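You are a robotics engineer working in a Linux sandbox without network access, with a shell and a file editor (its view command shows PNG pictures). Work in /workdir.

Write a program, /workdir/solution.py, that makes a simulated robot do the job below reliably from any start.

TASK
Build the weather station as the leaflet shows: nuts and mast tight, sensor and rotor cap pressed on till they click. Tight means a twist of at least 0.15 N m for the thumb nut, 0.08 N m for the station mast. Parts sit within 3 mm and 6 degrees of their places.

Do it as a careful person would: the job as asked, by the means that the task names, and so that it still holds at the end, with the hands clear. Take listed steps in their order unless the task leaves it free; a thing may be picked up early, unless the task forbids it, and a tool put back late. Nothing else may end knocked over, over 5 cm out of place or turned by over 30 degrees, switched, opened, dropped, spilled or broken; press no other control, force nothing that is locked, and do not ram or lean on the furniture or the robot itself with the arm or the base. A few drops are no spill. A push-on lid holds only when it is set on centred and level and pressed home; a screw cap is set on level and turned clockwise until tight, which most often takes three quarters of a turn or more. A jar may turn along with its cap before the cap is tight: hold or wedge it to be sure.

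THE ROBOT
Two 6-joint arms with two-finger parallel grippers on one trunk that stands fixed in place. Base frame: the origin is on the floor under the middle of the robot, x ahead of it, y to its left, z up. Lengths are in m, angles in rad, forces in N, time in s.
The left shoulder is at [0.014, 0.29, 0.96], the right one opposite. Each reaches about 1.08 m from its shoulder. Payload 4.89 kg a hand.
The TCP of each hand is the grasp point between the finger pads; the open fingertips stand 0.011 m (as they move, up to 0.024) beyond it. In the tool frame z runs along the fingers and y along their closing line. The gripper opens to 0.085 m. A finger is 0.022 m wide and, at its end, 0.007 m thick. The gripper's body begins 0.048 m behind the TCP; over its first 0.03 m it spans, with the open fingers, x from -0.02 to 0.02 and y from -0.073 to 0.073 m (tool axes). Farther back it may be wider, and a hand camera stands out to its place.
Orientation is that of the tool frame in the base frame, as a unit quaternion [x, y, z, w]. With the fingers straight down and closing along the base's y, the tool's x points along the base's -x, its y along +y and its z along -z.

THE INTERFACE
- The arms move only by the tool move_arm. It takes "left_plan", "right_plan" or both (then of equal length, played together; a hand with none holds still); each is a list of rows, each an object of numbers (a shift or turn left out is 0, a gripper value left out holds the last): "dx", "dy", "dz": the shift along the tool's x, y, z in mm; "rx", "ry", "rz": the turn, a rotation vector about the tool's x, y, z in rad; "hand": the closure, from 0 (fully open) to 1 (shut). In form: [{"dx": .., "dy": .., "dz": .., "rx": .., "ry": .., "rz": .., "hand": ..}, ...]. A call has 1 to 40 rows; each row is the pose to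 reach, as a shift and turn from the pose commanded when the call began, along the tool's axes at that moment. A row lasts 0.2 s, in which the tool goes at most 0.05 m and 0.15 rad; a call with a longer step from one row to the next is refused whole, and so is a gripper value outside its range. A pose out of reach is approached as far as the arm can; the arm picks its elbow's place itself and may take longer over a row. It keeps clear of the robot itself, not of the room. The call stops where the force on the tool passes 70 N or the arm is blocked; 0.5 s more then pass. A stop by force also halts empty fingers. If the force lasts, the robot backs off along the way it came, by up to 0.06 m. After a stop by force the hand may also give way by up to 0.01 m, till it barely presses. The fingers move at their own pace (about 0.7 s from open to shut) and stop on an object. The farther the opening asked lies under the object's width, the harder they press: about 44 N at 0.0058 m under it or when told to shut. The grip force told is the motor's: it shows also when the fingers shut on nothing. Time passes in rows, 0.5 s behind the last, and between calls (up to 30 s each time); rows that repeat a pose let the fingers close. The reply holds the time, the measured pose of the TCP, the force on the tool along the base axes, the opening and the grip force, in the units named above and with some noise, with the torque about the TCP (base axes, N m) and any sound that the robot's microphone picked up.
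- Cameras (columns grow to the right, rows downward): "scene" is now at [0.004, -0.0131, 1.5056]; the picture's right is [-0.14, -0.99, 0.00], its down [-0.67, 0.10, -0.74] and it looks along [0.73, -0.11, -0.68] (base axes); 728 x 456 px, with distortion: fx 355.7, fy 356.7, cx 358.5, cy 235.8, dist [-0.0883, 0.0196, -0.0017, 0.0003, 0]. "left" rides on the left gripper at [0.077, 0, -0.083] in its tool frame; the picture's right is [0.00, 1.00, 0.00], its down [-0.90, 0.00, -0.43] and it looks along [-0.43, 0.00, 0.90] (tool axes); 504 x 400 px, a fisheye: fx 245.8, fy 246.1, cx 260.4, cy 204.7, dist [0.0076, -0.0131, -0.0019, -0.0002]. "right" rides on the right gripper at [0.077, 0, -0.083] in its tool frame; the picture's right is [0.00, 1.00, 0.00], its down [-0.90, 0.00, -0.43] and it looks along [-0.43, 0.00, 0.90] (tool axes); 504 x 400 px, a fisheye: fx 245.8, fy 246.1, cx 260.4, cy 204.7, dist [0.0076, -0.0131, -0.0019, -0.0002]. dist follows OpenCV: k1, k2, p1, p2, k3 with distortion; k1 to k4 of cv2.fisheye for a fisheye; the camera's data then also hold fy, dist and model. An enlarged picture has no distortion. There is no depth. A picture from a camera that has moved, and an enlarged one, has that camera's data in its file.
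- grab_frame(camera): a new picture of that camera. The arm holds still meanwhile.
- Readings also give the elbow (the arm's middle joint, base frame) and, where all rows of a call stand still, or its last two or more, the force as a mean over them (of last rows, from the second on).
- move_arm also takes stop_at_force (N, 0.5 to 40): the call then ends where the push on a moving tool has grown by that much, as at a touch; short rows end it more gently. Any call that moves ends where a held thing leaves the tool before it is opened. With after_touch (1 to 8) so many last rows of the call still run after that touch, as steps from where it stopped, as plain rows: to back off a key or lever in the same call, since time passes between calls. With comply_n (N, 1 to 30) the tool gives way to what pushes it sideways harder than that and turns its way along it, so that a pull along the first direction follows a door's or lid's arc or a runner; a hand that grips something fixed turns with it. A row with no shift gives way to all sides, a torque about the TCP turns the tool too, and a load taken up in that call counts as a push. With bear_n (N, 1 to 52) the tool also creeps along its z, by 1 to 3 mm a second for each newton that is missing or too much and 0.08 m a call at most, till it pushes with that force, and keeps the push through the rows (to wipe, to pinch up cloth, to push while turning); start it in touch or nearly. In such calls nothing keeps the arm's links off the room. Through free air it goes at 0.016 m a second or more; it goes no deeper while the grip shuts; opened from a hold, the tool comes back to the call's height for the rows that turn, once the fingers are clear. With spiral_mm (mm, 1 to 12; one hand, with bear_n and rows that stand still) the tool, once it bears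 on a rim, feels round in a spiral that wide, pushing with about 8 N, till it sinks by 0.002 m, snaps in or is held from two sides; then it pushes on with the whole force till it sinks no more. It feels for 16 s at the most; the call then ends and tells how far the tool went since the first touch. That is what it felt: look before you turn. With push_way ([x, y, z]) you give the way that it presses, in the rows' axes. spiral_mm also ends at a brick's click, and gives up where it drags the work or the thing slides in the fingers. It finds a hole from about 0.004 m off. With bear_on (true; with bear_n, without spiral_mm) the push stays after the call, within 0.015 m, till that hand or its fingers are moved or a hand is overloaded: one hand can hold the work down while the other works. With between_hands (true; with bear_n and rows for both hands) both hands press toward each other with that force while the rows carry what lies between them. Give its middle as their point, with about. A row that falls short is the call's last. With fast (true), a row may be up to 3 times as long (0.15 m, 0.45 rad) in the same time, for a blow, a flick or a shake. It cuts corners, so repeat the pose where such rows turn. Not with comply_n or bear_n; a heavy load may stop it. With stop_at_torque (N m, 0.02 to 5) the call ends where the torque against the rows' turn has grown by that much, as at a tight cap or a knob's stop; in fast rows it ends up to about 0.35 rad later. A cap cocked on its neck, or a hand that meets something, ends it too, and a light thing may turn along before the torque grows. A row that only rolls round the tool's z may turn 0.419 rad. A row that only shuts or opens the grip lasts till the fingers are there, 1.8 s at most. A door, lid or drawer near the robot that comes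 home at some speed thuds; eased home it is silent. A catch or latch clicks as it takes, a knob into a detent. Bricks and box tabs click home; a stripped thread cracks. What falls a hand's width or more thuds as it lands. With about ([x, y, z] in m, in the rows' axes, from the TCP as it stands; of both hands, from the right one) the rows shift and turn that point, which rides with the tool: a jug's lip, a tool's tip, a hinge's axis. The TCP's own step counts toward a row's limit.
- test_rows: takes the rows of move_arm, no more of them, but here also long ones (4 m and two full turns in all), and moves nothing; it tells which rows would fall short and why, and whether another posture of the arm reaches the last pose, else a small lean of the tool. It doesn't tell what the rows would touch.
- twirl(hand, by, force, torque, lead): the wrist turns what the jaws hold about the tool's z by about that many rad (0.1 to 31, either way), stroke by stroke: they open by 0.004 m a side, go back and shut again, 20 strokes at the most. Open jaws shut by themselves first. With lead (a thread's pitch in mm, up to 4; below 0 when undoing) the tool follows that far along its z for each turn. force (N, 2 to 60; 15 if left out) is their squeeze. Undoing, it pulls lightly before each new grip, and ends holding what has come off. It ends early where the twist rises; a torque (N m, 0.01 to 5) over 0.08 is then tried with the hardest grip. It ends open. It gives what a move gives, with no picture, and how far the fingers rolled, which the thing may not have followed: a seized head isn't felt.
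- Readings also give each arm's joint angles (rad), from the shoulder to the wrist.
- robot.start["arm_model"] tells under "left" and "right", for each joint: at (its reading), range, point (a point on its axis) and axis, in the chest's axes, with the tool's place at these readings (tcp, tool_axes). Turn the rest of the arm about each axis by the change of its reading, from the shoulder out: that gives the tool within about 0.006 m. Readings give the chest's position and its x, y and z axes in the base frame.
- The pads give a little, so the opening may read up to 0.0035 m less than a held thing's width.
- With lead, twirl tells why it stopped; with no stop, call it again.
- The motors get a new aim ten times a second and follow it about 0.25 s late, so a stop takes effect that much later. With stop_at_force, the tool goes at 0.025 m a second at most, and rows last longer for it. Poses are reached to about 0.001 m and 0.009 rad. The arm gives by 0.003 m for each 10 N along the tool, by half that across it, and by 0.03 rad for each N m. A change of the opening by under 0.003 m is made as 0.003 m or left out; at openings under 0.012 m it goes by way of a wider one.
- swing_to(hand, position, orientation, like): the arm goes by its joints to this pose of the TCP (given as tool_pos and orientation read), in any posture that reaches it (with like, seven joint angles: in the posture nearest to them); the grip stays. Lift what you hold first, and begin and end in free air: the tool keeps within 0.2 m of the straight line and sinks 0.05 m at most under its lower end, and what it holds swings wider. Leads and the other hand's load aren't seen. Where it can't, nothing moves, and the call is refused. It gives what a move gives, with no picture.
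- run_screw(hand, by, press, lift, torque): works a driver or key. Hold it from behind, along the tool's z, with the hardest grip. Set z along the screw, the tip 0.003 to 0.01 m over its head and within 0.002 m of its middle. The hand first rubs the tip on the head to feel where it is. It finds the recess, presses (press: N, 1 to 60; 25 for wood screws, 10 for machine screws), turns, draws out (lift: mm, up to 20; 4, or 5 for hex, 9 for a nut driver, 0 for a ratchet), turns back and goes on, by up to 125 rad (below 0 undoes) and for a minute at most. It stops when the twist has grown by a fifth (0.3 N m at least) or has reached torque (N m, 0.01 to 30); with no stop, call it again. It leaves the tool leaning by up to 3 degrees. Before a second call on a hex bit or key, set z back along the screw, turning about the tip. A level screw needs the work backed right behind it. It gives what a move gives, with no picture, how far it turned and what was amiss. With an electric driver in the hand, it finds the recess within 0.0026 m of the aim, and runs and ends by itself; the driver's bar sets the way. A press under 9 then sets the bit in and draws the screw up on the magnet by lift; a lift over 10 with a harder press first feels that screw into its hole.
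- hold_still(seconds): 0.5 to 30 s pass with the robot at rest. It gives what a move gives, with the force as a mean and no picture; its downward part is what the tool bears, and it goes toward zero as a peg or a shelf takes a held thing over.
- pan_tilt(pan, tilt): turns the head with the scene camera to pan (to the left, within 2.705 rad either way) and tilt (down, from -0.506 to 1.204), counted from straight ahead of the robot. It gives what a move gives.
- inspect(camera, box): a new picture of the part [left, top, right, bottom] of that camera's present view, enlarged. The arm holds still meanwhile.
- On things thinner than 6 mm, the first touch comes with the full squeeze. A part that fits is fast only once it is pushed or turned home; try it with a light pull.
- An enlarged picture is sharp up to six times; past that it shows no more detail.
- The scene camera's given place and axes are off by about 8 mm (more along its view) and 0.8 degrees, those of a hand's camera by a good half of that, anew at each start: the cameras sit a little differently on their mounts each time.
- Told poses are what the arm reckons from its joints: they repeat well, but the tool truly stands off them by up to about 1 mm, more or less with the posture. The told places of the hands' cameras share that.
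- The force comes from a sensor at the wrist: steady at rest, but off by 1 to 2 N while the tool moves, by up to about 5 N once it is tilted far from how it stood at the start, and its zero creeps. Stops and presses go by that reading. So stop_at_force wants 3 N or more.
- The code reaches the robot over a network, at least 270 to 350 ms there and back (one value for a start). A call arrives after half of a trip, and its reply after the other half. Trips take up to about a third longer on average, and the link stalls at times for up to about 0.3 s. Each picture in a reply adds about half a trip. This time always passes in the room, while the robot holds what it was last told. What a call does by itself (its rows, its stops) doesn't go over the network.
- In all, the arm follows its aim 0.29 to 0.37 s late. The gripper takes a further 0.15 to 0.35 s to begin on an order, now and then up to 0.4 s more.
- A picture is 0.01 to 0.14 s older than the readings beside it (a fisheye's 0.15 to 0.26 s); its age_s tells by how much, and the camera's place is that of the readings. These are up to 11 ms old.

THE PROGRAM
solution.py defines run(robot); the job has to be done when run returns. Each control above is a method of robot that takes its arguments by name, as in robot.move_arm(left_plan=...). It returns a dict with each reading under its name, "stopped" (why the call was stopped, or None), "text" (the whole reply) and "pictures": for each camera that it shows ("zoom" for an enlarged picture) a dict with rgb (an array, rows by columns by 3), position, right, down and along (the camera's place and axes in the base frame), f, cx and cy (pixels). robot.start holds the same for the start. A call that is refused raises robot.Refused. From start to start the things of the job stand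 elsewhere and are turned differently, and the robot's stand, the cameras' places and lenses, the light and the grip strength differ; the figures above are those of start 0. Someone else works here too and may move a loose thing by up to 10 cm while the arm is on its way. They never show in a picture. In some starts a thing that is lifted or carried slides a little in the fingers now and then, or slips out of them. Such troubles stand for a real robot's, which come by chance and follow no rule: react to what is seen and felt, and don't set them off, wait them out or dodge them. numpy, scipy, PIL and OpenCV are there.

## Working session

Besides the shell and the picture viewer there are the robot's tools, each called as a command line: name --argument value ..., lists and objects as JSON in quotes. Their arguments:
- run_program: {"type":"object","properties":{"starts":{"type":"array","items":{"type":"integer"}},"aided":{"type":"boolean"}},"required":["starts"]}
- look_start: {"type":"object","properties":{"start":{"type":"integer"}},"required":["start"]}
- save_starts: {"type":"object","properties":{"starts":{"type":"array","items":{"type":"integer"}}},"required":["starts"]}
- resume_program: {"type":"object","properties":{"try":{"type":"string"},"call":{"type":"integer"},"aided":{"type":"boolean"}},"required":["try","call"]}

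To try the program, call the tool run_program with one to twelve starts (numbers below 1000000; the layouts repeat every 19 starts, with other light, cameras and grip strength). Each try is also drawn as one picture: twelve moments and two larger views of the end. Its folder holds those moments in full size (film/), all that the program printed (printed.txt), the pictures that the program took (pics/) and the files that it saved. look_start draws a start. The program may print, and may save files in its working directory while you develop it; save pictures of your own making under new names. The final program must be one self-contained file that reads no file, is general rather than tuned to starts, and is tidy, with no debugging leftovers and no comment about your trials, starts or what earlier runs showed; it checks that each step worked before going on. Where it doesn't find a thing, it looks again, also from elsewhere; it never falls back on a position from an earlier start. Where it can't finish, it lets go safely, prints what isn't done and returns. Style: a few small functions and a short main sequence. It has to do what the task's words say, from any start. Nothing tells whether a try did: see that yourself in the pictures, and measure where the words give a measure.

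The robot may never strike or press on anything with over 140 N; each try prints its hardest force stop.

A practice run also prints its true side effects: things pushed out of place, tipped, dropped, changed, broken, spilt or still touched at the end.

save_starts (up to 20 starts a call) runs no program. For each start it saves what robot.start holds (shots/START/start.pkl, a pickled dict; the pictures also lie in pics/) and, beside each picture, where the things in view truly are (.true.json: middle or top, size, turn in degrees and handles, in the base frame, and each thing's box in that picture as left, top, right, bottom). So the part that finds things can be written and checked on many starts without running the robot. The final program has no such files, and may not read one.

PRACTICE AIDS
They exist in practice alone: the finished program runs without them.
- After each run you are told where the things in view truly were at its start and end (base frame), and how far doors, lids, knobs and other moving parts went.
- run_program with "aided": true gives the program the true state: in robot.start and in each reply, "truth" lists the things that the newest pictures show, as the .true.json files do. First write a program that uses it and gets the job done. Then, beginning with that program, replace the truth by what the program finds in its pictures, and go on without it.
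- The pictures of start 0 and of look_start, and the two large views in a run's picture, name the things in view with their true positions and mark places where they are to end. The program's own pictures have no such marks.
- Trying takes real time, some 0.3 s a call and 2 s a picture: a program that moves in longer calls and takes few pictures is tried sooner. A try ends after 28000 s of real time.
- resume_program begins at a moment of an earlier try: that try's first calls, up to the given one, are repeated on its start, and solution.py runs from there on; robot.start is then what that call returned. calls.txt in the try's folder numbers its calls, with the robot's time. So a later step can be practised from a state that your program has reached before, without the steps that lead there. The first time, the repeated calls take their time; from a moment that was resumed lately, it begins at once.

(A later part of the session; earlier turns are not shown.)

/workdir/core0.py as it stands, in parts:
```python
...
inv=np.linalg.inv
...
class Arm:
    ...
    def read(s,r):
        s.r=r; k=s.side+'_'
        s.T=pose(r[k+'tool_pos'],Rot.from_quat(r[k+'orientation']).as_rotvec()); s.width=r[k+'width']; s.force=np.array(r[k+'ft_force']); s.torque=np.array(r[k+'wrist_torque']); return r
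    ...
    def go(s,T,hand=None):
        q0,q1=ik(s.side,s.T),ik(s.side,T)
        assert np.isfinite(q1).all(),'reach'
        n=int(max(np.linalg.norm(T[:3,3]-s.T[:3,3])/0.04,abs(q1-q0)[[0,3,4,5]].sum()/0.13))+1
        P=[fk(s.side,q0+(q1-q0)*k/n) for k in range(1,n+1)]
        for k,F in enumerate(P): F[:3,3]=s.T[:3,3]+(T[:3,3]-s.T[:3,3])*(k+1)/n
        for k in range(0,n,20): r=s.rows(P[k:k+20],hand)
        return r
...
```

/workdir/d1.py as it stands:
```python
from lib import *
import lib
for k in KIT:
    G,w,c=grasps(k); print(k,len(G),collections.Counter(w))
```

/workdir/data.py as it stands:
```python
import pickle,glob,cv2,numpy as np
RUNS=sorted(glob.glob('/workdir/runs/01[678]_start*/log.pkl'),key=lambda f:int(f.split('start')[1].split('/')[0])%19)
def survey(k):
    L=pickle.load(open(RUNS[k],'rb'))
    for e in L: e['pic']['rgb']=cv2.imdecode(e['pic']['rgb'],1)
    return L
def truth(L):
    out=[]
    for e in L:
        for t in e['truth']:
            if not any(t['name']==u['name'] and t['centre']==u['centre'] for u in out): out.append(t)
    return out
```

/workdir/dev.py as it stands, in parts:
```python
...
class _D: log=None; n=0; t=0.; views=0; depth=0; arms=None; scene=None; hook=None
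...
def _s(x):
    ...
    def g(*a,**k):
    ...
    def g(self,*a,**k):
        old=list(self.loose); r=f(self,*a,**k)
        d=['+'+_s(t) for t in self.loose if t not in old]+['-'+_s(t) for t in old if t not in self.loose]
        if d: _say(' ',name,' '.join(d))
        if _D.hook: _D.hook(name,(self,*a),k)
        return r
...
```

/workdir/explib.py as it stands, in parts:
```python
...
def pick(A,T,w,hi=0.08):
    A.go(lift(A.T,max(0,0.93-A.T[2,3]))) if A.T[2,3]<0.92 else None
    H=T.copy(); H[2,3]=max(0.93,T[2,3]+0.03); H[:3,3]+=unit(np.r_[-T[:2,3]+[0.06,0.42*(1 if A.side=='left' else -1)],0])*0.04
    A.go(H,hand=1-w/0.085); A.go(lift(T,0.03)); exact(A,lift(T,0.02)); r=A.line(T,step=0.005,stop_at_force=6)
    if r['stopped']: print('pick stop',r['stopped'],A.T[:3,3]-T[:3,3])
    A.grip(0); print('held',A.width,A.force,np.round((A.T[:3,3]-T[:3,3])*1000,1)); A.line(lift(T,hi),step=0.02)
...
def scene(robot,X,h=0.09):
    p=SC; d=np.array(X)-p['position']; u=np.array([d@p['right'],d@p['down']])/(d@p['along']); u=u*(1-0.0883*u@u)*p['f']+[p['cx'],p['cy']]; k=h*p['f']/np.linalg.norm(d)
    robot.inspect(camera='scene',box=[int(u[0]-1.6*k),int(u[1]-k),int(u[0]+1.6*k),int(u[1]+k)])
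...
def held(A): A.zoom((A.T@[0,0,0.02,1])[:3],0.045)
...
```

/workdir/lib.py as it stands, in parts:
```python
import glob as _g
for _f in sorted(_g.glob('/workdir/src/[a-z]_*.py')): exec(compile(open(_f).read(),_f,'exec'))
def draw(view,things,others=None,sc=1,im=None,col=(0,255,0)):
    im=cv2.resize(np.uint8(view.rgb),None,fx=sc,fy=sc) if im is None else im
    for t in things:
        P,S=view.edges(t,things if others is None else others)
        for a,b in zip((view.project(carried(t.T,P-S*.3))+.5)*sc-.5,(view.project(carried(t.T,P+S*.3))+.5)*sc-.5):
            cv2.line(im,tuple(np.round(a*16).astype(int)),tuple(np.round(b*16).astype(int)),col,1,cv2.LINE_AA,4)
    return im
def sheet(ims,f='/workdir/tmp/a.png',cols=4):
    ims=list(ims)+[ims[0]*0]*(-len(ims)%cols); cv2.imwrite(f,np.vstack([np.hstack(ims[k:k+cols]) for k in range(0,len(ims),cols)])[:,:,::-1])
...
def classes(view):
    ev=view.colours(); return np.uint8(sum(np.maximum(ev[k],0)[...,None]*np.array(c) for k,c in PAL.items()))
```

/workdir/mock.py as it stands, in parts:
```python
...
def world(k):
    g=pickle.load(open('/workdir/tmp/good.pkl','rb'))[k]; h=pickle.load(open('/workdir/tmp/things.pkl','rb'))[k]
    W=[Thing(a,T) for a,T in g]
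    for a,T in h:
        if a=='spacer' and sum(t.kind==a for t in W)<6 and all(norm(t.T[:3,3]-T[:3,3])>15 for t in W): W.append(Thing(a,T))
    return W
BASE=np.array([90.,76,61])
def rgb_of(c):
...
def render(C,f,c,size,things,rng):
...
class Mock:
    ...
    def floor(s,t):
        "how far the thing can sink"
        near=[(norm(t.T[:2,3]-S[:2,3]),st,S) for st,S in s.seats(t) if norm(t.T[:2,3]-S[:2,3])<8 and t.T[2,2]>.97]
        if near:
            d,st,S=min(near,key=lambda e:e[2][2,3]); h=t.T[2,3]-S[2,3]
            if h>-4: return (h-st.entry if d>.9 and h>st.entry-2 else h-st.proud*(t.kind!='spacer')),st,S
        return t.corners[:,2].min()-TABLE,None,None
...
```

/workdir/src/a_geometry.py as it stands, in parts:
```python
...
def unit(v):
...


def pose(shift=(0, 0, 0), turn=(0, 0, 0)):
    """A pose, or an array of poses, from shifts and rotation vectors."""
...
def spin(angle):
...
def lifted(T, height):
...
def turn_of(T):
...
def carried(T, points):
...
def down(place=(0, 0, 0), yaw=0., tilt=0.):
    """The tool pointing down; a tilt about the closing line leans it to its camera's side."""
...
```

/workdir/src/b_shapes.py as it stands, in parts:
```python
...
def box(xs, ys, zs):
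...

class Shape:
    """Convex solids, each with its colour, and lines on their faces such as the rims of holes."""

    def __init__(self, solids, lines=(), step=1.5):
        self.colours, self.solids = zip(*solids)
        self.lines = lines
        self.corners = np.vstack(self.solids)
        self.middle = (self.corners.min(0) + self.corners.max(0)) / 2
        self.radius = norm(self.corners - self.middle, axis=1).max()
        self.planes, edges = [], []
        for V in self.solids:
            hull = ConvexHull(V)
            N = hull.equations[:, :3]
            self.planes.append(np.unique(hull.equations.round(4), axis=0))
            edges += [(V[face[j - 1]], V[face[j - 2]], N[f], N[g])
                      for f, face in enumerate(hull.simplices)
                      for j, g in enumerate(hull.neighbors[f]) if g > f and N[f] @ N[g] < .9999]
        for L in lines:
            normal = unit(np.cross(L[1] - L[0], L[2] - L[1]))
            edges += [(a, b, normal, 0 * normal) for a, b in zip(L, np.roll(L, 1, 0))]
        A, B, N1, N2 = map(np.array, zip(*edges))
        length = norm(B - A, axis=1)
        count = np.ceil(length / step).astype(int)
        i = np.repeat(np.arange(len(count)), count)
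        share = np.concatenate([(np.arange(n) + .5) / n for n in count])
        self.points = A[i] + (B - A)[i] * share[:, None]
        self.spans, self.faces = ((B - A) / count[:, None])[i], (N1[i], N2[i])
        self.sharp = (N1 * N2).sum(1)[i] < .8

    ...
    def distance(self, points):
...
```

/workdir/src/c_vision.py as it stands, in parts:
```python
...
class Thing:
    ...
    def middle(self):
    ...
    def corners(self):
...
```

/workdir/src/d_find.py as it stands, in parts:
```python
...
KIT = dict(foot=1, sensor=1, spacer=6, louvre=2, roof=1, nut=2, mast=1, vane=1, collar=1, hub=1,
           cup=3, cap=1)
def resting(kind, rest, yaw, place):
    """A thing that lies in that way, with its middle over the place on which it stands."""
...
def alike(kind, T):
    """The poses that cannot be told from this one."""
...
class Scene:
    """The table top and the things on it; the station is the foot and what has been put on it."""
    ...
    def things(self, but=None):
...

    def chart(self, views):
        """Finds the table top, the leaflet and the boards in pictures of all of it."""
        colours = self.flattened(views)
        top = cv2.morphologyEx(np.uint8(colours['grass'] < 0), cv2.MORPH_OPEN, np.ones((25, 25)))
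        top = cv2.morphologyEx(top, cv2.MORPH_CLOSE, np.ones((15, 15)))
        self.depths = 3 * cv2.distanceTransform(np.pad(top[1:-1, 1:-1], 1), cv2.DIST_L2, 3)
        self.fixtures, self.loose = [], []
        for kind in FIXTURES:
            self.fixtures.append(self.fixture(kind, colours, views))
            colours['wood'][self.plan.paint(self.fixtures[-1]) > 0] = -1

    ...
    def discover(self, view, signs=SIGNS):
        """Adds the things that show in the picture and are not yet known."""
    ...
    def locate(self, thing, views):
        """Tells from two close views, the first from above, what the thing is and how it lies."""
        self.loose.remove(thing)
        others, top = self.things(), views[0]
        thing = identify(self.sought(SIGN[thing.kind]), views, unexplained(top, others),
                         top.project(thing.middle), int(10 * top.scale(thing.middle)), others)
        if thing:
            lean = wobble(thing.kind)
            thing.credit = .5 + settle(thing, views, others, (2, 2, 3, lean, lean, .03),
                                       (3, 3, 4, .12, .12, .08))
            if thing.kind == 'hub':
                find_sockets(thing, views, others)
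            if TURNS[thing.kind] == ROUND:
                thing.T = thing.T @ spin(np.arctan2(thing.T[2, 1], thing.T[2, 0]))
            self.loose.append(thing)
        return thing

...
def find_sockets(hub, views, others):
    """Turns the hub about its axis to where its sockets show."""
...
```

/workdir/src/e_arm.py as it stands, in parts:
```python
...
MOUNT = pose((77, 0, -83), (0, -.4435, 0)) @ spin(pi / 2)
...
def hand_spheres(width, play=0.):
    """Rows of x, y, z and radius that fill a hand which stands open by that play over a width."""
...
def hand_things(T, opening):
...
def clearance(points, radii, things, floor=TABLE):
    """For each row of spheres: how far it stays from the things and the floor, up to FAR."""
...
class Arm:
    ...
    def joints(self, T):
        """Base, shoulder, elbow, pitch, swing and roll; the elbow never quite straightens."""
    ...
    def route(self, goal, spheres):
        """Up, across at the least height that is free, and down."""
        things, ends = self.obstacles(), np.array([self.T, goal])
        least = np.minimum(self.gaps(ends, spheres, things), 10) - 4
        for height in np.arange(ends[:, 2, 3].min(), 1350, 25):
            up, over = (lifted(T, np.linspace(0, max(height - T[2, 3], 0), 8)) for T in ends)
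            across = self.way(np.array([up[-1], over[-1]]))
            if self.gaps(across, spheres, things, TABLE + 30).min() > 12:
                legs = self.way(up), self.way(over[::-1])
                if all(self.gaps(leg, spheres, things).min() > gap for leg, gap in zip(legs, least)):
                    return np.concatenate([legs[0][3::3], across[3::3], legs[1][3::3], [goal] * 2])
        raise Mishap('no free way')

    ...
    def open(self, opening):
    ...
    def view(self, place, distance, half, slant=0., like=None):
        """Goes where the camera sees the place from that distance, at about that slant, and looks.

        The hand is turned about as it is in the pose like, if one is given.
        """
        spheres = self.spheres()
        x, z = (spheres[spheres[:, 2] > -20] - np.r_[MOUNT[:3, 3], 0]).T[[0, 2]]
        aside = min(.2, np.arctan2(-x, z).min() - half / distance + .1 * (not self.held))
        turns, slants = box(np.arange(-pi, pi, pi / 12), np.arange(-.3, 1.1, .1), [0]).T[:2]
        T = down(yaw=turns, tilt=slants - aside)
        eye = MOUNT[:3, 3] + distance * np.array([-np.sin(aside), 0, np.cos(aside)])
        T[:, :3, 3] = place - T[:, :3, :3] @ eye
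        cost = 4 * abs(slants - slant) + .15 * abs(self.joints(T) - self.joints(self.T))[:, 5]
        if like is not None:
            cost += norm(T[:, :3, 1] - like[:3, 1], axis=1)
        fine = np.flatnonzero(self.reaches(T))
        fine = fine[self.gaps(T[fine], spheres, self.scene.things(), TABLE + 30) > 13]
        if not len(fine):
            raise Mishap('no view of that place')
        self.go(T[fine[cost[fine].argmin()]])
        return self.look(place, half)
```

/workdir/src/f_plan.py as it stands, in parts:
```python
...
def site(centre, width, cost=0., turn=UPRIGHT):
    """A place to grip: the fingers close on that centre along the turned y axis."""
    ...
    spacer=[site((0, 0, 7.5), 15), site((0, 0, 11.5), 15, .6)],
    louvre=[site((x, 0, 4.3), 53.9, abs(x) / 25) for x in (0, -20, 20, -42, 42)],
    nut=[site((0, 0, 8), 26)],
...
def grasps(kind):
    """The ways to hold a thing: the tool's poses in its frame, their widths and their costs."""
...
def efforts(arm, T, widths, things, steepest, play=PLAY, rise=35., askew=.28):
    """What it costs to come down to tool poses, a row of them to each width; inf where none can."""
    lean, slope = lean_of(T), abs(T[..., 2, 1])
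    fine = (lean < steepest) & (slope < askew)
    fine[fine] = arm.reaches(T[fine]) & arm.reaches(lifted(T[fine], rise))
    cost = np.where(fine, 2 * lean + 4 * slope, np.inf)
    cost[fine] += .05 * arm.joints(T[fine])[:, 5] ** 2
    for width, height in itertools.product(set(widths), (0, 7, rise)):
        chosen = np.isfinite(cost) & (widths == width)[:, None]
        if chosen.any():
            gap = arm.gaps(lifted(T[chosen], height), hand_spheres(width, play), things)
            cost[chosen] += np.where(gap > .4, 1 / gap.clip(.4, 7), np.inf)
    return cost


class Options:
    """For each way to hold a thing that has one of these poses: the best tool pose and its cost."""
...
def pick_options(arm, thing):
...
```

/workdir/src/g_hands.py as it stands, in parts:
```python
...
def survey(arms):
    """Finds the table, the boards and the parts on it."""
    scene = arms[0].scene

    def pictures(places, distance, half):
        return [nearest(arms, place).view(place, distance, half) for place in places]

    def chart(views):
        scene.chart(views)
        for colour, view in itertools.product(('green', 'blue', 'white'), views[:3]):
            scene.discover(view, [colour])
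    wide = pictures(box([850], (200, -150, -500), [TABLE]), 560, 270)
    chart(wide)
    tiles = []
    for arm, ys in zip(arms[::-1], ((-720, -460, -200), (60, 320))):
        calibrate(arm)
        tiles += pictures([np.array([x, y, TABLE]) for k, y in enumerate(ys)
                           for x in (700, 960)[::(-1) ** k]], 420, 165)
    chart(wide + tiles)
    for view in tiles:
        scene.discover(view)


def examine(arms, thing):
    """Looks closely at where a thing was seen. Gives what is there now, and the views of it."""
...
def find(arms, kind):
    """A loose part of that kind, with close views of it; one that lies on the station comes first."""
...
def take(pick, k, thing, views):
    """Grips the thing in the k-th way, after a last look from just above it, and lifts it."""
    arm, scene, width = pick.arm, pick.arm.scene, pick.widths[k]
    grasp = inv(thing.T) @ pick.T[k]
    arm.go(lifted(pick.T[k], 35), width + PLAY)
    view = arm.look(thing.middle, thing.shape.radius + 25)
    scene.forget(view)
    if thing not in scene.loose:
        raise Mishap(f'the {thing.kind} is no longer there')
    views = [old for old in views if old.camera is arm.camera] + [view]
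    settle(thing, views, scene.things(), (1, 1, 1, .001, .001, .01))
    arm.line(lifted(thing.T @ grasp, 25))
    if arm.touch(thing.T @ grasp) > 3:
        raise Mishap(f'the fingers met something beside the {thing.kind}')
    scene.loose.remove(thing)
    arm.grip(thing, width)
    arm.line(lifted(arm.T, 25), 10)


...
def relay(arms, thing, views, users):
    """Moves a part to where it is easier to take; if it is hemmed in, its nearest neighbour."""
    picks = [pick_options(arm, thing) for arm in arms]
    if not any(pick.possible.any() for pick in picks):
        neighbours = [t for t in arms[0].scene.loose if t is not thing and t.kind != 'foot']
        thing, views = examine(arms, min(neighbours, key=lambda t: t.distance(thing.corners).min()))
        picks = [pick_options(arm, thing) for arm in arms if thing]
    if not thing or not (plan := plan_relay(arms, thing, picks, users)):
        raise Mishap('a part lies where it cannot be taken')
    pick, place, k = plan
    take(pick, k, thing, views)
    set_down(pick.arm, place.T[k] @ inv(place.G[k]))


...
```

```bash
cd /workdir && python3 - <<'EOF'
import re
p='src/b_shapes.py'; s=open(p).read()
s=s.replace("""            self.planes.append(np.unique(hull.equations.round(4), axis=0))
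""","""            bevels = np.c_[COMPASS, -(V @ COMPASS.T).max(0)]
            self.planes.append(np.unique(np.vstack([hull.equations, bevels]).round(4), axis=0))
""")
s=s.replace("""class Shape:
""","""COMPASS = unit(np.delete(box(*[(-1, 0, 1)] * 3), 13, 0))


class Shape:
""")
open(p,'w').write(s)
EOF
python3 d1.py | cut -c1-100; export OMP_NUM_THREADS=1 OPENBLAS_NUM_THREADS=1; (timeout 500 python3 mock.py 0 &  timeout 500 python3 mock.py 1; wait)
```

```text
foot 90 Counter({np.float64(42.3): 90})
sensor 168 Counter({np.int64(16): 168})
spacer 336 Counter({np.int64(15): 336})
louvre 1456 Counter({np.float64(53.9): 1456})
roof 1456 Counter({np.float64(53.9): 1456})
nut 168 Counter({np.int64(26): 168})
mast 280 Counter({np.float64(20.0): 149, np.float64(5.6): 131})
vane 1012 Counter({np.float64(19.8): 626, np.float64(17.5): 294, np.float64(6.4): 92})
collar 336 Counter({np.float64(17.8): 336})
hub 1344 Counter({np.float64(49.6): 1344})
cup 1462 Counter({np.int64(32): 1192, np.int64(11): 270})
cap 168 Counter({np.float64(25.6): 168})
0 on:20 cpu 117 The weather station is built. | calls 588 t 1583 cpu 118 ["HIT {'hand hits vane'}"]
1 on:6 cpu 184 step too long.x2 | the spacer is not on its seat.x2 | the louvre could not be brought to its seat.x8 | Not finished: the louvre could not be brought to its seat. Not yet put on: louvre, spacer, spacer, roof, nut, nut, mast, vane, collar, hub, cup, cup, cup, cap. | calls 1047 t 2339 cpu 184 ['STEP TOO LONG 56.9754032591299 6.402937848649606e-16', "HIT {'hand hits table'}", 'DROP spacer 65.5', 'STEP TOO LONG 57.828722378083654 2.441475227268267e-16']
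```

```bash
cd /workdir && grep -n -B12 -A3 "HIT" tmp/mock0.txt | cut -c1-170 | head -30; grep -n -B7 -A3 "TOO LONG" tmp/mock1.txt | cut -c1-170 | head -24;  grep -n -B10 -A8 "DROP" tmp/mock1.txt | cut -c1-170 | head -24; grep -n -A26 "mount  louvre#7" tmp/mock1.txt | cut -c1-170 | head -34
```

```text
528- 465 1315.1  91.9 > mount  cup#17
529- 465 1315.1  91.9   > bring  cup#17
530- 465 1315.1  91.9     > find  cup
531- 465 1315.1  91.9       > examine  cup(659.2,-294.6,7.0 up-0.02 c1.19)
532- 469 1321.5  92.6           settle cup(659.2,-294.7,7.6 up-0.01 c0.73) (v467 v469) moved [0.1, -0.2, 0.7] turn [0.7, 4.0, -5.9] share 0.94
533- 469 1321.5  92.6           locate +cup(659.2,-294.7,7.6 up-0.01 c1.44) -cup(659.2,-294.6,7.0 up-0.02 c1.19)
534- 469 1321.5  92.6       < examine -> (cup(659.2,-294.7,7.6 up-0.01 c1.44) (v467 v469))
535- 469 1321.5  92.6     < find -> (cup(659.2,-294.7,7.6 up-0.01 c1.44) (v467 v469))
536- 469 1321.5  92.8     = best_pair (left:31 right:168) (left:2 right:1) -> None
537- 469 1321.5  92.8     = plan_handover  cup(659.2,-294.7,7.6 up-0.01 c1.44) left:31 right:1 -> (893 24 [607.4,120.3,75.5 lean2.36])
538- 469 1321.5  92.8     > take left:31 893 cup(659.2,-294.7,7.6 up-0.01 c1.44) (v467 v469)
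539- 473 1334.3  93.1         settle cup(659.1,-294.5,7.7 up-0.01 c1.44) (v473) moved [-0.1, 0.2, 0.2] turn [-0.0, -0.0, 0.0] share 0.91
540: 473 1334.3  93.2       MOCK HIT {'hand hits vane'}
541- 475 1338.3  93.2         [move_arm left {'stop_at_force': 5.0}] z=34.8 w=42.0 F=[0, 0, 0] 
542- 475 1338.3  93.2       = touch left [643.4,-246.0,34.8 lean0.09] -> 0.10
543: 476 1339.8  93.5       MOCK HIT {'hand hits vane'}
544- 477 1341.7  93.5     > hand_over left right [607.4,120.3,75.5 lean2.36] [3.5,0.0,-714.1 lean0.00] 11
545: 477 1341.7  93.6       MOCK HIT {'hand hits vane'}
546- 479 1349.7  93.7       > check_grasp left (0.30 0.30 0.50 0.02 0.05 0.02) (2 0.50 3 0.10 0.20 0.10)
547- 480 1350.6  93.9           settle cup(607.2,120.5,75.7 up0.71) (v480) moved [0.0, 0.1, 0.0] turn [-0.1, 0.3, -0.4] share 0.90
548- 480 1350.6  93.9       < check_grasp -> v480
145- 148  338.0  33.7       = best_pair (left:66 right:4) (left:5 right:0) -> (left:66 left:5 322)
146- 148  338.0  33.7       = plan_relay  spacer(835.2,139.1,17.1 up-0.00 c1.27) (left:66 right:4) (left) -> (left:66 left:5 322)
147- 148  338.0  33.7       > take left:66 322 spacer(835.2,139.1,17.1 up-0.00 c1.27) (v146 v148)
148- 151  348.0  34.5           settle spacer(835.2,139.1,17.1 up-0.00 c1.27) (v146 v148 v151) moved [0.0, -0.0, -0.0] turn [-0.0, -0.0, 0.0] share 0.61
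149- 153  352.0  34.5           [move_arm left {'stop_at_force': 5.0}] z=33.3 w=25.0 F=[0, 0, 0] 
150- 153  352.0  34.5         = touch left [821.8,160.9,33.3 lean1.05] -> 0.08
151- 155  355.2  34.6       > set_down left [800.0,60.0,5.0 lean3.14]
152: 155  355.2  34.7         MOCK STEP TOO LONG 56.9754032591299 6.402937848649606e-16
153- 155  355.2  34.7         REFUSED move_arm step too long
154- 155  355.2  34.7       ! set_down Mishap('step too long')
155- 155  355.2  34.7     ! relay Mishap('step too long')
--
229- 214  496.6  47.8       = best_pair (left:10 right:0) (left:3 right:0) -> (left:10 left:3 322)
230- 214  496.6  47.8       = plan_relay  spacer(974.5,219.9,7.7 up0.00 c1.35) (left:10 right:0) (left) -> (left:10 left:3 322)
231- 214  496.6  47.8       > take left:10 322 spacer(974.5,219.9,7.7 up0.00 c1.35) (v212 v214)
232- 217  507.3  48.4           settle spacer(974.2,219.4,6.6 up0.00 c1.35) (v212 v214 v217) moved [-0.2, -0.5, -1.2] turn [-0.0, 0.0, 0.4] share 0.72
233- 219  511.3  48.4           [move_arm left {'stop_at_force': 5.0}] z=22.8 w=25.0 F=[0, 0, 0] 
234- 219  511.3  48.4         = touch left [962.0,196.9,22.8 lean1.05] -> 0.10
235- 221  514.5  48.6       > set_down left [875.0,300.0,5.0 lean3.14]
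236: 222  520.2  48.8         MOCK STEP TOO LONG 57.828722378083654 2.441475227268267e-16
237- 222  520.2  48.8         REFUSED move_arm step too long
238- 222  520.2  48.8       ! set_down Mishap('step too long')
239- 222  520.2  48.8     ! relay Mishap('step too long')
179- 176  407.1  38.6   < bring -> left
180- 178  411.3  39.1     settle foot(689.0,-129.1,0.4 up1.00 c1.36) (v178) moved [0.1, 0.0, -0.3] turn [-0.0, 0.0, 0.0] share 0.97
181- 179  413.2  39.1   > check_grasp left
182- 180  414.1  39.9       settle spacer(684.3,-166.5,137.3 up1.00) (v180) moved [0.0, 0.0, 0.0] turn [-0.0, 0.0, -0.1] share 0.94
183- 180  414.1  39.9   < check_grasp -> v180
184- 180  414.1  40.0     settle foot(689.0,-129.1,0.5 up1.00 c1.36) (v178 v180) moved [0.0, 0.0, 0.1] turn [-0.0, 0.0, 0.0] share 0.96
185- 180  414.1  40.0   > lower left spacer#5 [684.2,-166.4,96.3 lean0.00]
186- 182  421.7  40.1       [move_arm left {'stop_at_force': 5.0}] z=93.3 w=14.2 F=[0, 0, 0] 
187- 182  421.7  40.1     = touch left [684.2,-166.4,93.3 lean0.00] -> 0.02
188- 182  421.7  40.1   < lower -> True
189: 182  421.7  40.1   MOCK DROP spacer 65.5
190- 185  426.4  41.2     settle spacer(684.3,-166.7,67.1 up1.00) (v185) moved [0.0, -0.3, -2.3] turn [0.0, 0.0, -0.1] share 0.10
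191- 185  426.4  41.2   = is_seated left spacer(684.2,-166.4,69.5 up1.00) -> False
192- 185  426.4  41.2 ! mount Mishap('the spacer is not on its seat')
193- 189  438.6  41.8 > mount  spacer#5
194- 189  438.6  41.8   > bring  spacer#5
195- 189  438.6  41.8     > find  spacer
196- 189  438.6  41.8       > examine  spacer(1030.6,80.9,-0.0 up1.00 c1.17)
197- 194  452.5  42.8           settle spacer(1030.0,81.1,0.3 up1.00 c1.14) (v192 v194) moved [-0.0, 0.0, 0.1] turn [-0.0, -0.0, 0.0] share 0.78
--
262- 242  566.6  51.9   < bring -> left
263- 244  571.4  52.4     settle foot(688.9,-129.2,0.4 up1.00 c1.36) (v244) moved [0.0, -0.1, -0.0] turn [0.0, 0.0, -0.1] share 0.98
264- 245  573.3  52.5   > check_grasp left
265- 246  574.2  53.2       settle spacer(694.1,-92.2,137.5 up1.00) (v246) moved [0.1, -0.1, 0.1] turn [-0.1, -0.6, 0.2] share 0.90
302: 274  641.7  59.6 > mount  louvre#7
303- 274  641.7  59.6   > bring  louvre#7
304- 274  641.7  59.6     > find  louvre
305- 274  641.7  59.6       > examine  louvre(685.1,348.2,0.0 up1.00 c1.03)
306- 278  649.7  60.7           settle louvre(685.9,348.1,0.3 up1.00 c1.01) (v276 v278) moved [0.2, -0.1, 0.0] turn [-1.8, -7.1, 0.3] share 0.80
307- 278  649.7  60.7           locate +louvre(685.9,348.1,0.3 up1.00 c1.30) -louvre(685.1,348.2,0.0 up1.00 c1.03)
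308- 278  649.7  60.7       < examine -> (louvre(685.9,348.1,0.3 up1.00 c1.30) (v276 v278))
309- 278  649.7  60.7     < find -> (louvre(685.9,348.1,0.3 up1.00 c1.30) (v276 v278))
310- 278  649.7  61.2     = best_pair (left:0 right:0) (left:324 right:324) -> None
311- 278  649.7  61.2     = plan_handover  louvre(685.9,348.1,0.3 up1.00 c1.30) left:0 right:324 -> None
312- 278  649.7  61.2     = plan_handover  louvre(685.9,348.1,0.3 up1.00 c1.30) right:0 left:324 -> None
313- 278  649.7  61.2     > relay  louvre(685.9,348.1,0.3 up1.00 c1.30) (v276 v278) (left)
314- 278  649.7  61.3       > examine  nut(626.1,136.2,-0.0 up1.00 c1.14)
315- 282  656.3  62.3           settle nut(625.5,137.4,-2.4 up1.00 c1.01) (v280 v282) moved [0.1, 0.3, -0.7] turn [6.6, 2.1, -0.2] share 0.81
316- 282  656.3  62.3           locate +nut(625.5,137.4,-2.4 up1.00 c1.31) -nut(626.1,136.2,-0.0 up1.00 c1.14)
317- 282  656.3  62.3       < examine -> (nut(625.5,137.4,-2.4 up1.00 c1.31) (v280 v282))
318- 282  656.3  62.6       = best_pair (left:7 right:7) (left:7 right:7) -> (left:7 left:7 12)
319- 282  656.3  62.6       = plan_relay  nut(625.5,137.4,-2.4 up1.00 c1.31) (left:7 right:7) (left) -> (left:7 left:7 12)
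320- 282  656.3  62.6       > take left:7 12 nut(625.5,137.4,-2.4 up1.00 c1.31) (v280 v282)
321- 284  661.4  63.1           settle nut(625.4,137.3,-2.0 up1.00 c1.31) (v280 v282 v284) moved [-0.1, -0.1, 0.4] turn [0.0, 0.0, -0.4] share 0.79
322- 286  665.4  63.1           [move_arm left {'stop_at_force': 5.0}] z=27.3 w=36.0 F=[0, 0, 0] 
323- 286  665.4  63.1         = touch left [626.0,135.3,27.3 lean0.07] -> 0.05
324- 288  668.7  63.2       > set_down left [620.0,135.0,5.0 lean3.14]
325- 289  673.4  63.3         > check_grasp left
326- 290  674.3  63.7             settle nut(620.0,135.0,35.1 up1.00) (v290) moved [-0.0, -0.0, 0.1] turn [0.1, -0.6, -0.6] share 0.80
327- 290  674.3  63.7         < check_grasp -> v290
328- 292  678.5  63.7           [move_arm left {'stop_at_force': 5.0}] z=30.4 w=25.2 F=[0, 0, 0] force
--
410: 367  839.4  76.2 > mount  louvre#7
411- 367  839.4  76.2   > bring  louvre#7
412- 367  839.4  76.2     > find  louvre
413- 367  839.4  76.2       > examine  louvre(685.9,348.0,0.3 up1.00 c1.31)
414- 372  851.5  77.5           settle louvre(685.9,348.0,0.3 up1.00 c0.97) (v370 v372) moved [0.2, -0.1, 0.2] turn [-2.0, -6.7, 0.3] share 0.81
415- 372  851.5  77.5           locate +louvre(685.9,348.0,0.3 up1.00 c1.31) -louvre(685.9,348.0,0.3 up1.00 c1.31)
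```

```bash
cd /workdir && python3 - <<'EOF'
p='src/g_hands.py'; s=open(p).read()
s=s.replace("""    grasp = inv(thing.T) @ pick.T[k]
    arm.go(""","""    grasp = pick.G[k]
    thing.T = pick.T[k] @ inv(grasp)
    arm.go(""")
open(p,'w').write(s)
p='mock.py'; s=open(p).read()
s=s.replace("""        "how far the thing can sink"
""","""        if t.kind in('spacer','collar') and t.T[2,2]<-.9:
            F=pose(2*t.shape.middle)@FLIPPED; t.T=t.T@F
            for a,h in s.held.items():
                if h and h[0] is t: s.held[a]=t,h[1]@F
""")
open(p,'w').write(s)
EOF
cat > d1.py <<'EOF'
from mock import *
m=Mock(1); sc=Scene(); arms=[Arm(m,n,sc) for n in('left','right')]
sc.loose=m.W
t=min(m.W,key=lambda t:norm(t.middle[:2]-(685,348)))
print([( _s(o),o.distance(t.corners).min().round()) for o in m.W if o.distance(t.corners).min()<60], t.corners[:,2].min())
for name,things in(('all',sc.things(but=t)),('none',[])):
    o=Options(arms[0],'louvre',alike('louvre',t.T),things,1.1); print(name,o.possible.sum())
C=down((685,348,1100),0)
cv2.imwrite('tmp/a.png',render(C,700,(250,250),np.array([500,500]),m.W,m.rng)[:,:,::-1])
from data import *
L=survey(1); print([ (x['name'],x['centre'],x.get('tilt')) for x in truth(L) if 'louv' in x['name'] or 'spacer' in x['name']])
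EOF
python3 -c "
import sys; sys.argv=['x']
exec(open('d1.py').read().replace('from mock import *','exec(open(\"mock.py\").read())'))"
```

```text
[('peg_board(806.7,177.5,-0.0 up1.00)', np.float64(54.0)), ('louvre(685.7,348.0,-0.2 up1.00)', np.float64(0.0))] 737.9368606490024
all 0
none 0
[('shield louvre', [0.716, 0.037, 0.747], 0), ('shield louvre', [0.683, 0.349, 0.747], 0), ('shield spacer', [0.675, 0.125, 0.748], 0), ('shield spacer', [1.031, 0.082, 0.748], 0), ('shield spacer', [0.828, 0.148, 0.756], 0), ('shield spacer', [0.967, 0.215, 0.748], 0), ('shield spacer', [0.839, 0.064, 0.748], 0), ('shield spacer', [0.838, 0.358, 0.748], 0)]
```

```bash
cd /workdir && python3 - <<'EOF'
def rep(p,a,b):
    s=open(p).read(); assert a in s,(p,a); open(p,'w').write(s.replace(a,b))
rep('src/f_plan.py',"louvre=[site((x, 0, 4.3), 53.9, abs(x) / 25) for x in (0, -20, 20, -42, 42)],",
"louvre=[site((x, 0, z), 53.9, abs(x) / 25 + z / 3) for x in (0, -20, 20, -42, 42) for z in (4.3, 7)],")
rep('src/f_plan.py',"set(widths), (0, 7, rise)","set(widths), (0, 7, 20, rise)")
rep('src/d_find.py',"""    def chart(self, views):""","""    def floor(self):
        \"\"\"The height above which a hand meets nothing that may have been overlooked.\"\"\"
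        return TABLE + (30 if any(thing.kind == 'mast' for thing in self.things()) else 125)

    def chart(self, views):""")
rep('src/d_find.py',"""            if thing.kind == 'hub':
                find_sockets(thing, views, others)
            if TURNS""","""            thing.T = lifted(thing.T, max(TABLE - thing.corners[:, 2].min(), 0))
            if thing.kind == 'hub':
                find_sockets(thing, views, others)
            if TURNS""")
rep('src/e_arm.py',"things, TABLE + 30).min() > 12","things, self.scene.floor()).min() > 12")
rep('src/e_arm.py',"self.scene.things(), TABLE + 30) > 13","self.scene.things(), self.scene.floor()) > 13")
rep('src/e_arm.py',"""        turns, slants = box(np.arange(-pi, pi, pi / 12), np.arange(-.3, 1.1, .1), [0]).T[:2]
        T = down(yaw=turns, tilt=slants - aside)
        eye = MOUNT[:3, 3] + distance * np.array([-np.sin(aside), 0, np.cos(aside)])
        T[:, :3, 3] = place - T[:, :3, :3] @ eye
        cost = 4 * abs(slants - slant) + .15 * abs(self.joints(T) - self.joints(self.T))[:, 5]
""","""        turns, slants, extra = box(np.arange(-pi, pi, pi / 12), np.arange(-.3, 1.1, .1), (0, 40, 90)).T
        T = down(place, turns, slants - aside) @ pose(
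            np.outer(distance + extra, [np.sin(aside), 0, -np.cos(aside)]) - MOUNT[:3, 3])
        cost = 4 * abs(slants - slant) + extra / 50
        cost += .15 * abs(self.joints(T) - self.joints(self.T))[:, 5]
""")
rep('src/g_hands.py',"""    for view in tiles:
        scene.discover(view)
""","""    for view in tiles:
        scene.discover(view)
    scene.last_seen['mast'] = scene.fixtures[1].middle
    find(arms, 'mast')
""")
rep('src/g_hands.py',"""    if not any(pick.possible.any() for pick in picks):
        neighbours = [t for t in arms[0].scene.loose if t is not thing and t.kind != 'foot']
        thing, views = examine(arms, min(neighbours, key=lambda t: t.distance(thing.corners).min()))
""","""    near = [t for t in arms[0].scene.loose if t is not thing and t.distance(thing.corners).min() < 50]
    if near and not any(pick.possible.any() for pick in picks):
        thing, views = examine(arms, min(near, key=lambda t: t.distance(thing.corners).min()))
""")
rep('mock.py',"""    return W
""","""    for t in W:
        if t.T[2,2]>.98 and t.kind in KIT and t.kind not in('vane','cup'):
            t.T=pose(np.r_[t.T[:2,3],TABLE+8*(t.T[2,3]>744)])@spin(turn_of(t.T)[2])
        t.T=lifted(t.T,max(TABLE-t.corners[:,2].min(),0))
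    return W
""")
EOF
export OMP_NUM_THREADS=1 OPENBLAS_NUM_THREADS=1; (timeout 570 python3 mock.py 1 2 15 &  timeout 570 python3 mock.py 3 4 5; wait)
```

```text
1 on:8 cpu 80 the spacer was not between the fingers.x5 | a part lies where it cannot be taken.x4 | Not finished: the spacer was not between the fingers. Not yet put on: spacer, roof, nut, nut, mast, vane, collar, hub, cup, cup, cup, cap. | calls 355 t 813 cpu 81 ["HIT {'sensor hits peg_board'}", 'DROP spacer 8.9', "HIT {'hand hits table'}", "HIT {'spacer hits peg_board'}"]
3 on:0 cpu 112 the sensor could not be brought to its seat.x8 | Not finished: the sensor could not be brought to its seat. Not yet put on: sensor, spacer, spacer, louvre, spacer, spacer, louvre, spacer, spacer, roof, nut, nut, mast, vane, collar, hub, cup, cup, cup, cap. | calls 645 t 1260 cpu 112 []
4 on:1 cpu 28 the sensor is out of reach.x4 | Not finished: the sensor is out of reach. Not yet put on: spacer, spacer, louvre, spacer, spacer, louvre, spacer, spacer, roof, nut, nut, mast, vane, collar, hub, cup, cup, cup, cap. | calls 128 t 287 cpu 140 []
5 on:0 cpu 41 a part lies where it cannot be taken.x8 | Not finished: a part lies where it cannot be taken. Not yet put on: sensor, spacer, spacer, louvre, spacer, spacer, louvre, spacer, spacer, roof, nut, nut, mast, vane, collar, hub, cup, cup, cup, cap. | calls 164 t 394 cpu 181 []
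2 on:20 cpu 126 The weather station is built. | calls 607 t 1612 cpu 207 ["HIT {'hand hits table'}"]
15 on:17 cpu 209 the cup could not be brought to its seat.x8 | Not finished: the cup could not be brought to its seat. Not yet put on: cup, cup, cap. | calls 1097 t 2791 cpu 416 ["HIT {'hand hits vane'}"]
```

```bash
cd /workdir && f(){ grep -v "examine\|locate\|move_arm\|> find\|< find" $1 | cut -c18-190; }; f tmp/mock3.txt | grep -m1 -B14 -A22 "mount  sensor"; echo; f tmp/mock4.txt | grep -m1 -B22 -A1 "press_home";  echo; f tmp/mock5.txt | grep -m1 -B8 -A8 "mount  sensor"; echo;  f tmp/mock15.txt | grep -m1 -A14 "mount  cup#18"
```

```text
       = touch right [635.3,-390.1,15.6 lean0.01] -> 3.19
         settle foot(868.1,-175.9,-0.5 up1.00 c1.31) (v83 v85) moved [-0.0, 0.0, -0.2] turn [0.0, 0.0, 0.0] share 0.93
   = plan_site  foot(868.1,-175.9,0.0 up1.00 c1.43) -> ([676.0,-132.0,0.0 lean3.14] ())
   = best_pair (left:14 right:36) (left:18 right:18) -> (right:36 right:18 56)
   > take right:36 56 foot(868.1,-175.9,0.0 up1.00 c1.43) (v83 v85)
       settle foot(868.0,-176.0,-0.8 up1.00 c1.43) (v83 v85 v87) moved [-0.0, -0.1, -0.8] turn [0.0, 0.0, 0.0] share 0.90
     = touch right [868.1,-176.0,53.0 lean0.00] -> 0.10
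   > set_down right [676.0,-132.0,5.0 lean3.14]
     > check_grasp right
         settle foot(676.0,-132.1,34.9 up1.00) (v93) moved [-0.0, -0.2, -0.3] turn [0.1, -0.0, -0.1] share 0.85
     < check_grasp -> v93
     = touch right [676.0,-131.9,50.1 lean0.00] -> 3.21
         settle foot(676.1,-131.9,-0.2 up1.00 c1.31) (v99 v101) moved [-0.0, 0.0, -0.1] turn [-0.0, -0.0, 0.0] share 0.93
   = plan_site  foot(676.1,-131.9,0.0 up1.00 c1.43) -> ([676.1,-131.9,0.0 lean3.14] ())
 > mount  sensor#1
   > bring  sensor#1
           settle sensor(934.5,88.9,9.0 up-0.00 c1.07) (v105 v107) moved [-0.0, -0.1, 0.7] turn [0.0, 0.0, -1.9] share 0.73
     = best_pair (left:7 right:0) (left:26 right:26) -> None
     > relay  sensor(934.5,88.9,9.0 up-0.00 c1.23) (v105 v107) (left)
       = best_pair (left:7 right:0) (left:0 right:0) -> None
       = best_pair (left:7 right:0) (left:7 right:0) -> (left:7 left:7 29)
       = plan_relay  sensor(934.5,88.9,9.0 up-0.00 c1.23) (left:7 right:0) (left) -> (left:7 left:7 29)
       > take left:7 29 sensor(934.5,88.9,9.0 up-0.00 c1.23) (v105 v107)
           settle sensor(934.7,89.2,9.7 up-0.00 c1.23) (v105 v107 v109) moved [0.2, 0.2, 0.7] turn [0.0, 0.0, -0.6] share 0.71
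         = touch left [945.9,84.9,28.3 lean0.26] -> 0.08
       > set_down left [785.3,83.5,12.9 lean1.57]
         > check_grasp left
             settle sensor(785.4,83.2,42.6 up-0.01) (v115) moved [0.2, -0.1, -0.4] turn [0.4, 1.0, 0.7] share 0.87
         < check_grasp -> v115
         = touch left [795.3,77.7,23.0 lean0.27] -> 5.42
           settle sensor(785.4,83.1,8.8 up0.00 c1.12) (v121 v123) moved [0.0, 0.1, 0.2] turn [-0.0, -0.0, -0.0] share 0.70
     = best_pair (left:15 right:23) (left:26 right:26) -> None
     > relay  sensor(785.4,83.1,8.8 up0.00 c1.20) (v121 v123) (left)
       = best_pair (left:15 right:23) (left:0 right:0) -> None
       = best_pair (left:15 right:23) (left:15 right:23) -> (left:15 left:15 30)
       = plan_relay  sensor(785.4,83.1,8.8 up0.00 c1.20) (left:15 right:23) (left) -> (left:15 left:15 30)
       > take left:15 30 sensor(785.4,83.1,8.8 up0.00 c1.20) (v121 v123)

       > set_down left [665.0,150.0,5.0 lean3.14]
         > check_grasp left
             settle sensor(665.1,150.1,35.1 up1.00) (v94) moved [0.0, 0.1, 0.0] turn [0.2, -0.3, -0.1] share 0.85
         < check_grasp -> v94
         = touch left [645.8,149.9,22.4 lean0.78] -> 4.16
           settle sensor(665.1,149.9,0.3 up1.00 c1.02) (v100 v102) moved [-0.0, -0.0, 0.1] turn [-0.0, -0.0, 0.0] share 0.78
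     = best_pair (left:47 right:47) (left:0 right:20) -> (right:47 right:20 59)
     > take right:47 59 sensor(665.1,149.9,0.3 up1.00 c1.28) (v100 v102)
         settle sensor(665.1,150.1,-0.1 up1.00 c1.28) (v106) moved [0.0, 0.2, -0.3] turn [0.0, -0.0, -0.1] share 0.95
       = touch right [661.6,147.8,32.7 lean0.26] -> 0.05
   < bring -> right
     settle foot(960.1,-160.2,-0.1 up1.00 c1.43) (v113) moved [-0.0, -0.1, -0.1] turn [0.0, 0.0, -0.0] share 0.99
   > check_grasp right
       settle sensor(960.4,-160.1,70.0 up1.00) (v115) moved [0.2, 0.2, -0.1] turn [-0.5, -0.2, 0.4] share 0.53
   < check_grasp -> v115
     settle foot(960.2,-160.2,-0.0 up1.00 c1.43) (v113 v115) moved [0.1, 0.1, 0.0] turn [-0.1, 0.1, -0.1] share 0.92
   > lower right sensor#1 [957.4,-157.2,82.7 lean0.26]
     = touch right [957.4,-157.2,81.0 lean0.25] -> 2.96
   < lower -> True
   MOCK seated sensor off 0.21 drop -0.0
     settle sensor(960.3,-160.2,51.3 up1.00) (v120) moved [-0.0, -0.1, 0.0] turn [-0.0, -0.0, -0.1] share 0.92
   = is_seated right sensor(960.3,-160.1,51.3 up1.00) -> True
 > press_home  sensor(960.3,-160.2,51.3 up1.00)
 ! press_home Mishap('the sensor is out of reach')

     = touch right [837.9,-168.4,53.7 lean0.00] -> 0.09
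   > set_down right [640.0,-180.0,5.0 lean3.14]
     > check_grasp right
         settle foot(640.0,-180.1,35.1 up1.00) (v93) moved [0.0, -0.3, 0.0] turn [0.0, -0.0, -0.2] share 0.91
     < check_grasp -> v93
     = touch right [640.0,-179.8,49.7 lean0.00] -> 4.08
         settle foot(639.8,-179.8,0.3 up1.00 c1.37) (v99 v101) moved [0.0, -0.0, 0.1] turn [0.0, 0.0, 0.0] share 0.93
   = plan_site  foot(639.8,-179.8,0.3 up1.00 c1.43) -> ([639.8,-179.8,0.3 lean3.14] ())
 > mount  sensor#1
   > bring  sensor#1
           settle sensor(841.2,171.8,15.8 up-0.00 c1.06) (v104 v106) moved [0.0, -0.0, -0.0] turn [0.0, -0.0, 0.0] share 0.79
     = best_pair (left:0 right:0) (left:26 right:26) -> None
     > relay  sensor(841.2,171.8,15.8 up-0.00 c1.29) (v104 v106) (left)
       = best_pair (left:0 right:0) (left:0 right:0) -> None
       = best_pair (left:0 right:0) (left:0 right:0) -> None
       = best_pair (left:0 right:0) (left:0 right:0) -> None
       = best_pair (left:0 right:0) (left:0 right:0) -> None

 > mount  cup#18
   > bring  cup#18
           settle cup(905.0,-496.5,6.4 up-0.00 c1.23) (v509 v511) moved [-0.0, -0.1, 0.1] turn [-0.2, -0.7, 0.4] share 0.89
     = best_pair (left:0 right:8) (left:2 right:2) -> None
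     = plan_handover  cup(905.0,-496.5,6.4 up-0.00 c1.39) left:0 right:2 -> None
     = plan_handover  cup(905.0,-496.5,6.4 up-0.00 c1.39) right:8 left:2 -> None
     > relay  cup(905.0,-496.5,6.4 up-0.00 c1.39) (v509 v511) 
       = best_pair (left:0 right:8) (left:0 right:0) -> None
       = best_pair (left:0 right:8) (left:0 right:8) -> (right:8 right:8 294)
       = plan_relay  cup(905.0,-496.5,6.4 up-0.00 c1.39) (left:0 right:8)  -> (right:8 right:8 294)
       > take right:8 294 cup(905.0,-496.5,6.4 up-0.00 c1.39) (v509 v511)
           settle cup(905.0,-496.6,6.4 up-0.00 c1.39) (v509 v511 v513) moved [-0.0, -0.1, 0.0] turn [-0.0, 0.0, -0.0] share 0.87
         = touch right [919.9,-454.8,26.3 lean0.05] -> 0.08
       > set_down right [717.7,28.2,11.4 lean1.57]
         > check_grasp right
```

```bash
cd /workdir && cat > d1.py <<'EOF'
import sys; sys.argv=['x']
exec(open("mock.py").read())
np.set_printoptions(suppress=True,precision=2,linewidth=150)
G,w,c=grasps('cup')
def desc(g): return f'tcp{g[:3,3]} z{g[:3,2]} x{g[:3,0]}'
m=Mock(15); sc=Scene(); arms=[Arm(m,n,sc) for n in('left','right')]
t=resting('cup',RESTS['cup'][1],1.,np.array([750,0,740.])); sc.loose=[t]
p=pick_options(arms[1],t)
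T=[j for j in range(len(G)) if w[j]==11 and G[j,2,2]<-.99 and G[j,2,3]>24]
for j in T: print('taker',j,desc(G[j]))
for i in np.flatnonzero(p.possible):
    sp=hand_spheres(32,PLAY)
    print(i,desc(G[i]),np.array([clearance(carried(G[i][None],sp[:,:3]),sp[:,3],hand_things(G[j],21),-1e3)[0] for j in T]))
for k in range(19):
    f=next(t for t in world(k) if t.kind=='foot'); r=f.middle[:2]-(60,-420); print(k,norm(r).round(),np.degrees(np.arccos(abs(unit(r)@f.T[:2,0]))).round(),end=' | ')
EOF
python3 d1.py
```

```text
taker 24 tcp[ 3.5  0.  25.9] z[ 0.  0. -1.] x[-1.  0. -0.]
taker 25 tcp[ 3.5  0.  25.9] z[ 0.  0. -1.] x[1. 0. 0.]
taker 214 tcp[10.5  0.  24.4] z[ 0.  0. -1.] x[-1.  0. -0.]
taker 215 tcp[-3.5 -0.  24.4] z[ 0.  0. -1.] x[1. 0. 0.]
taker 254 tcp[-3.5  0.  24.4] z[ 0.  0. -1.] x[-1.  0. -0.]
taker 255 tcp[10.5  0.  24.4] z[ 0.  0. -1.] x[1. 0. 0.]
294 tcp[ 43.   -22.19   4.  ] z[ 0.  1. -0.] x[-1.  0. -0.] [ 3.35  3.35 -0.98  7.5   7.5  -0.98]
295 tcp[ 43.   -22.19   4.  ] z[ 0.  1. -0.] x[ 1. -0.  0.] [ 3.35  3.35 -0.98  7.5   7.5  -0.98]
0 848.0 11.0 | 1 693.0 58.0 | 2 700.0 8.0 | 3 844.0 78.0 | 4 937.0 65.0 | 5 817.0 18.0 | 6 813.0 71.0 | 7 860.0 16.0 | 8 811.0 74.0 | 9 870.0 71.0 | 10 807.0 14.0 | 11 920.0 34.0 | 12 832.0 30.0 | 13 901.0 22.0 | 14 854.0 58.0 | 15 771.0 70.0 | 16 753.0 2.0 | 17 820.0 72.0 | 18 876.0 32.0 | 
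```

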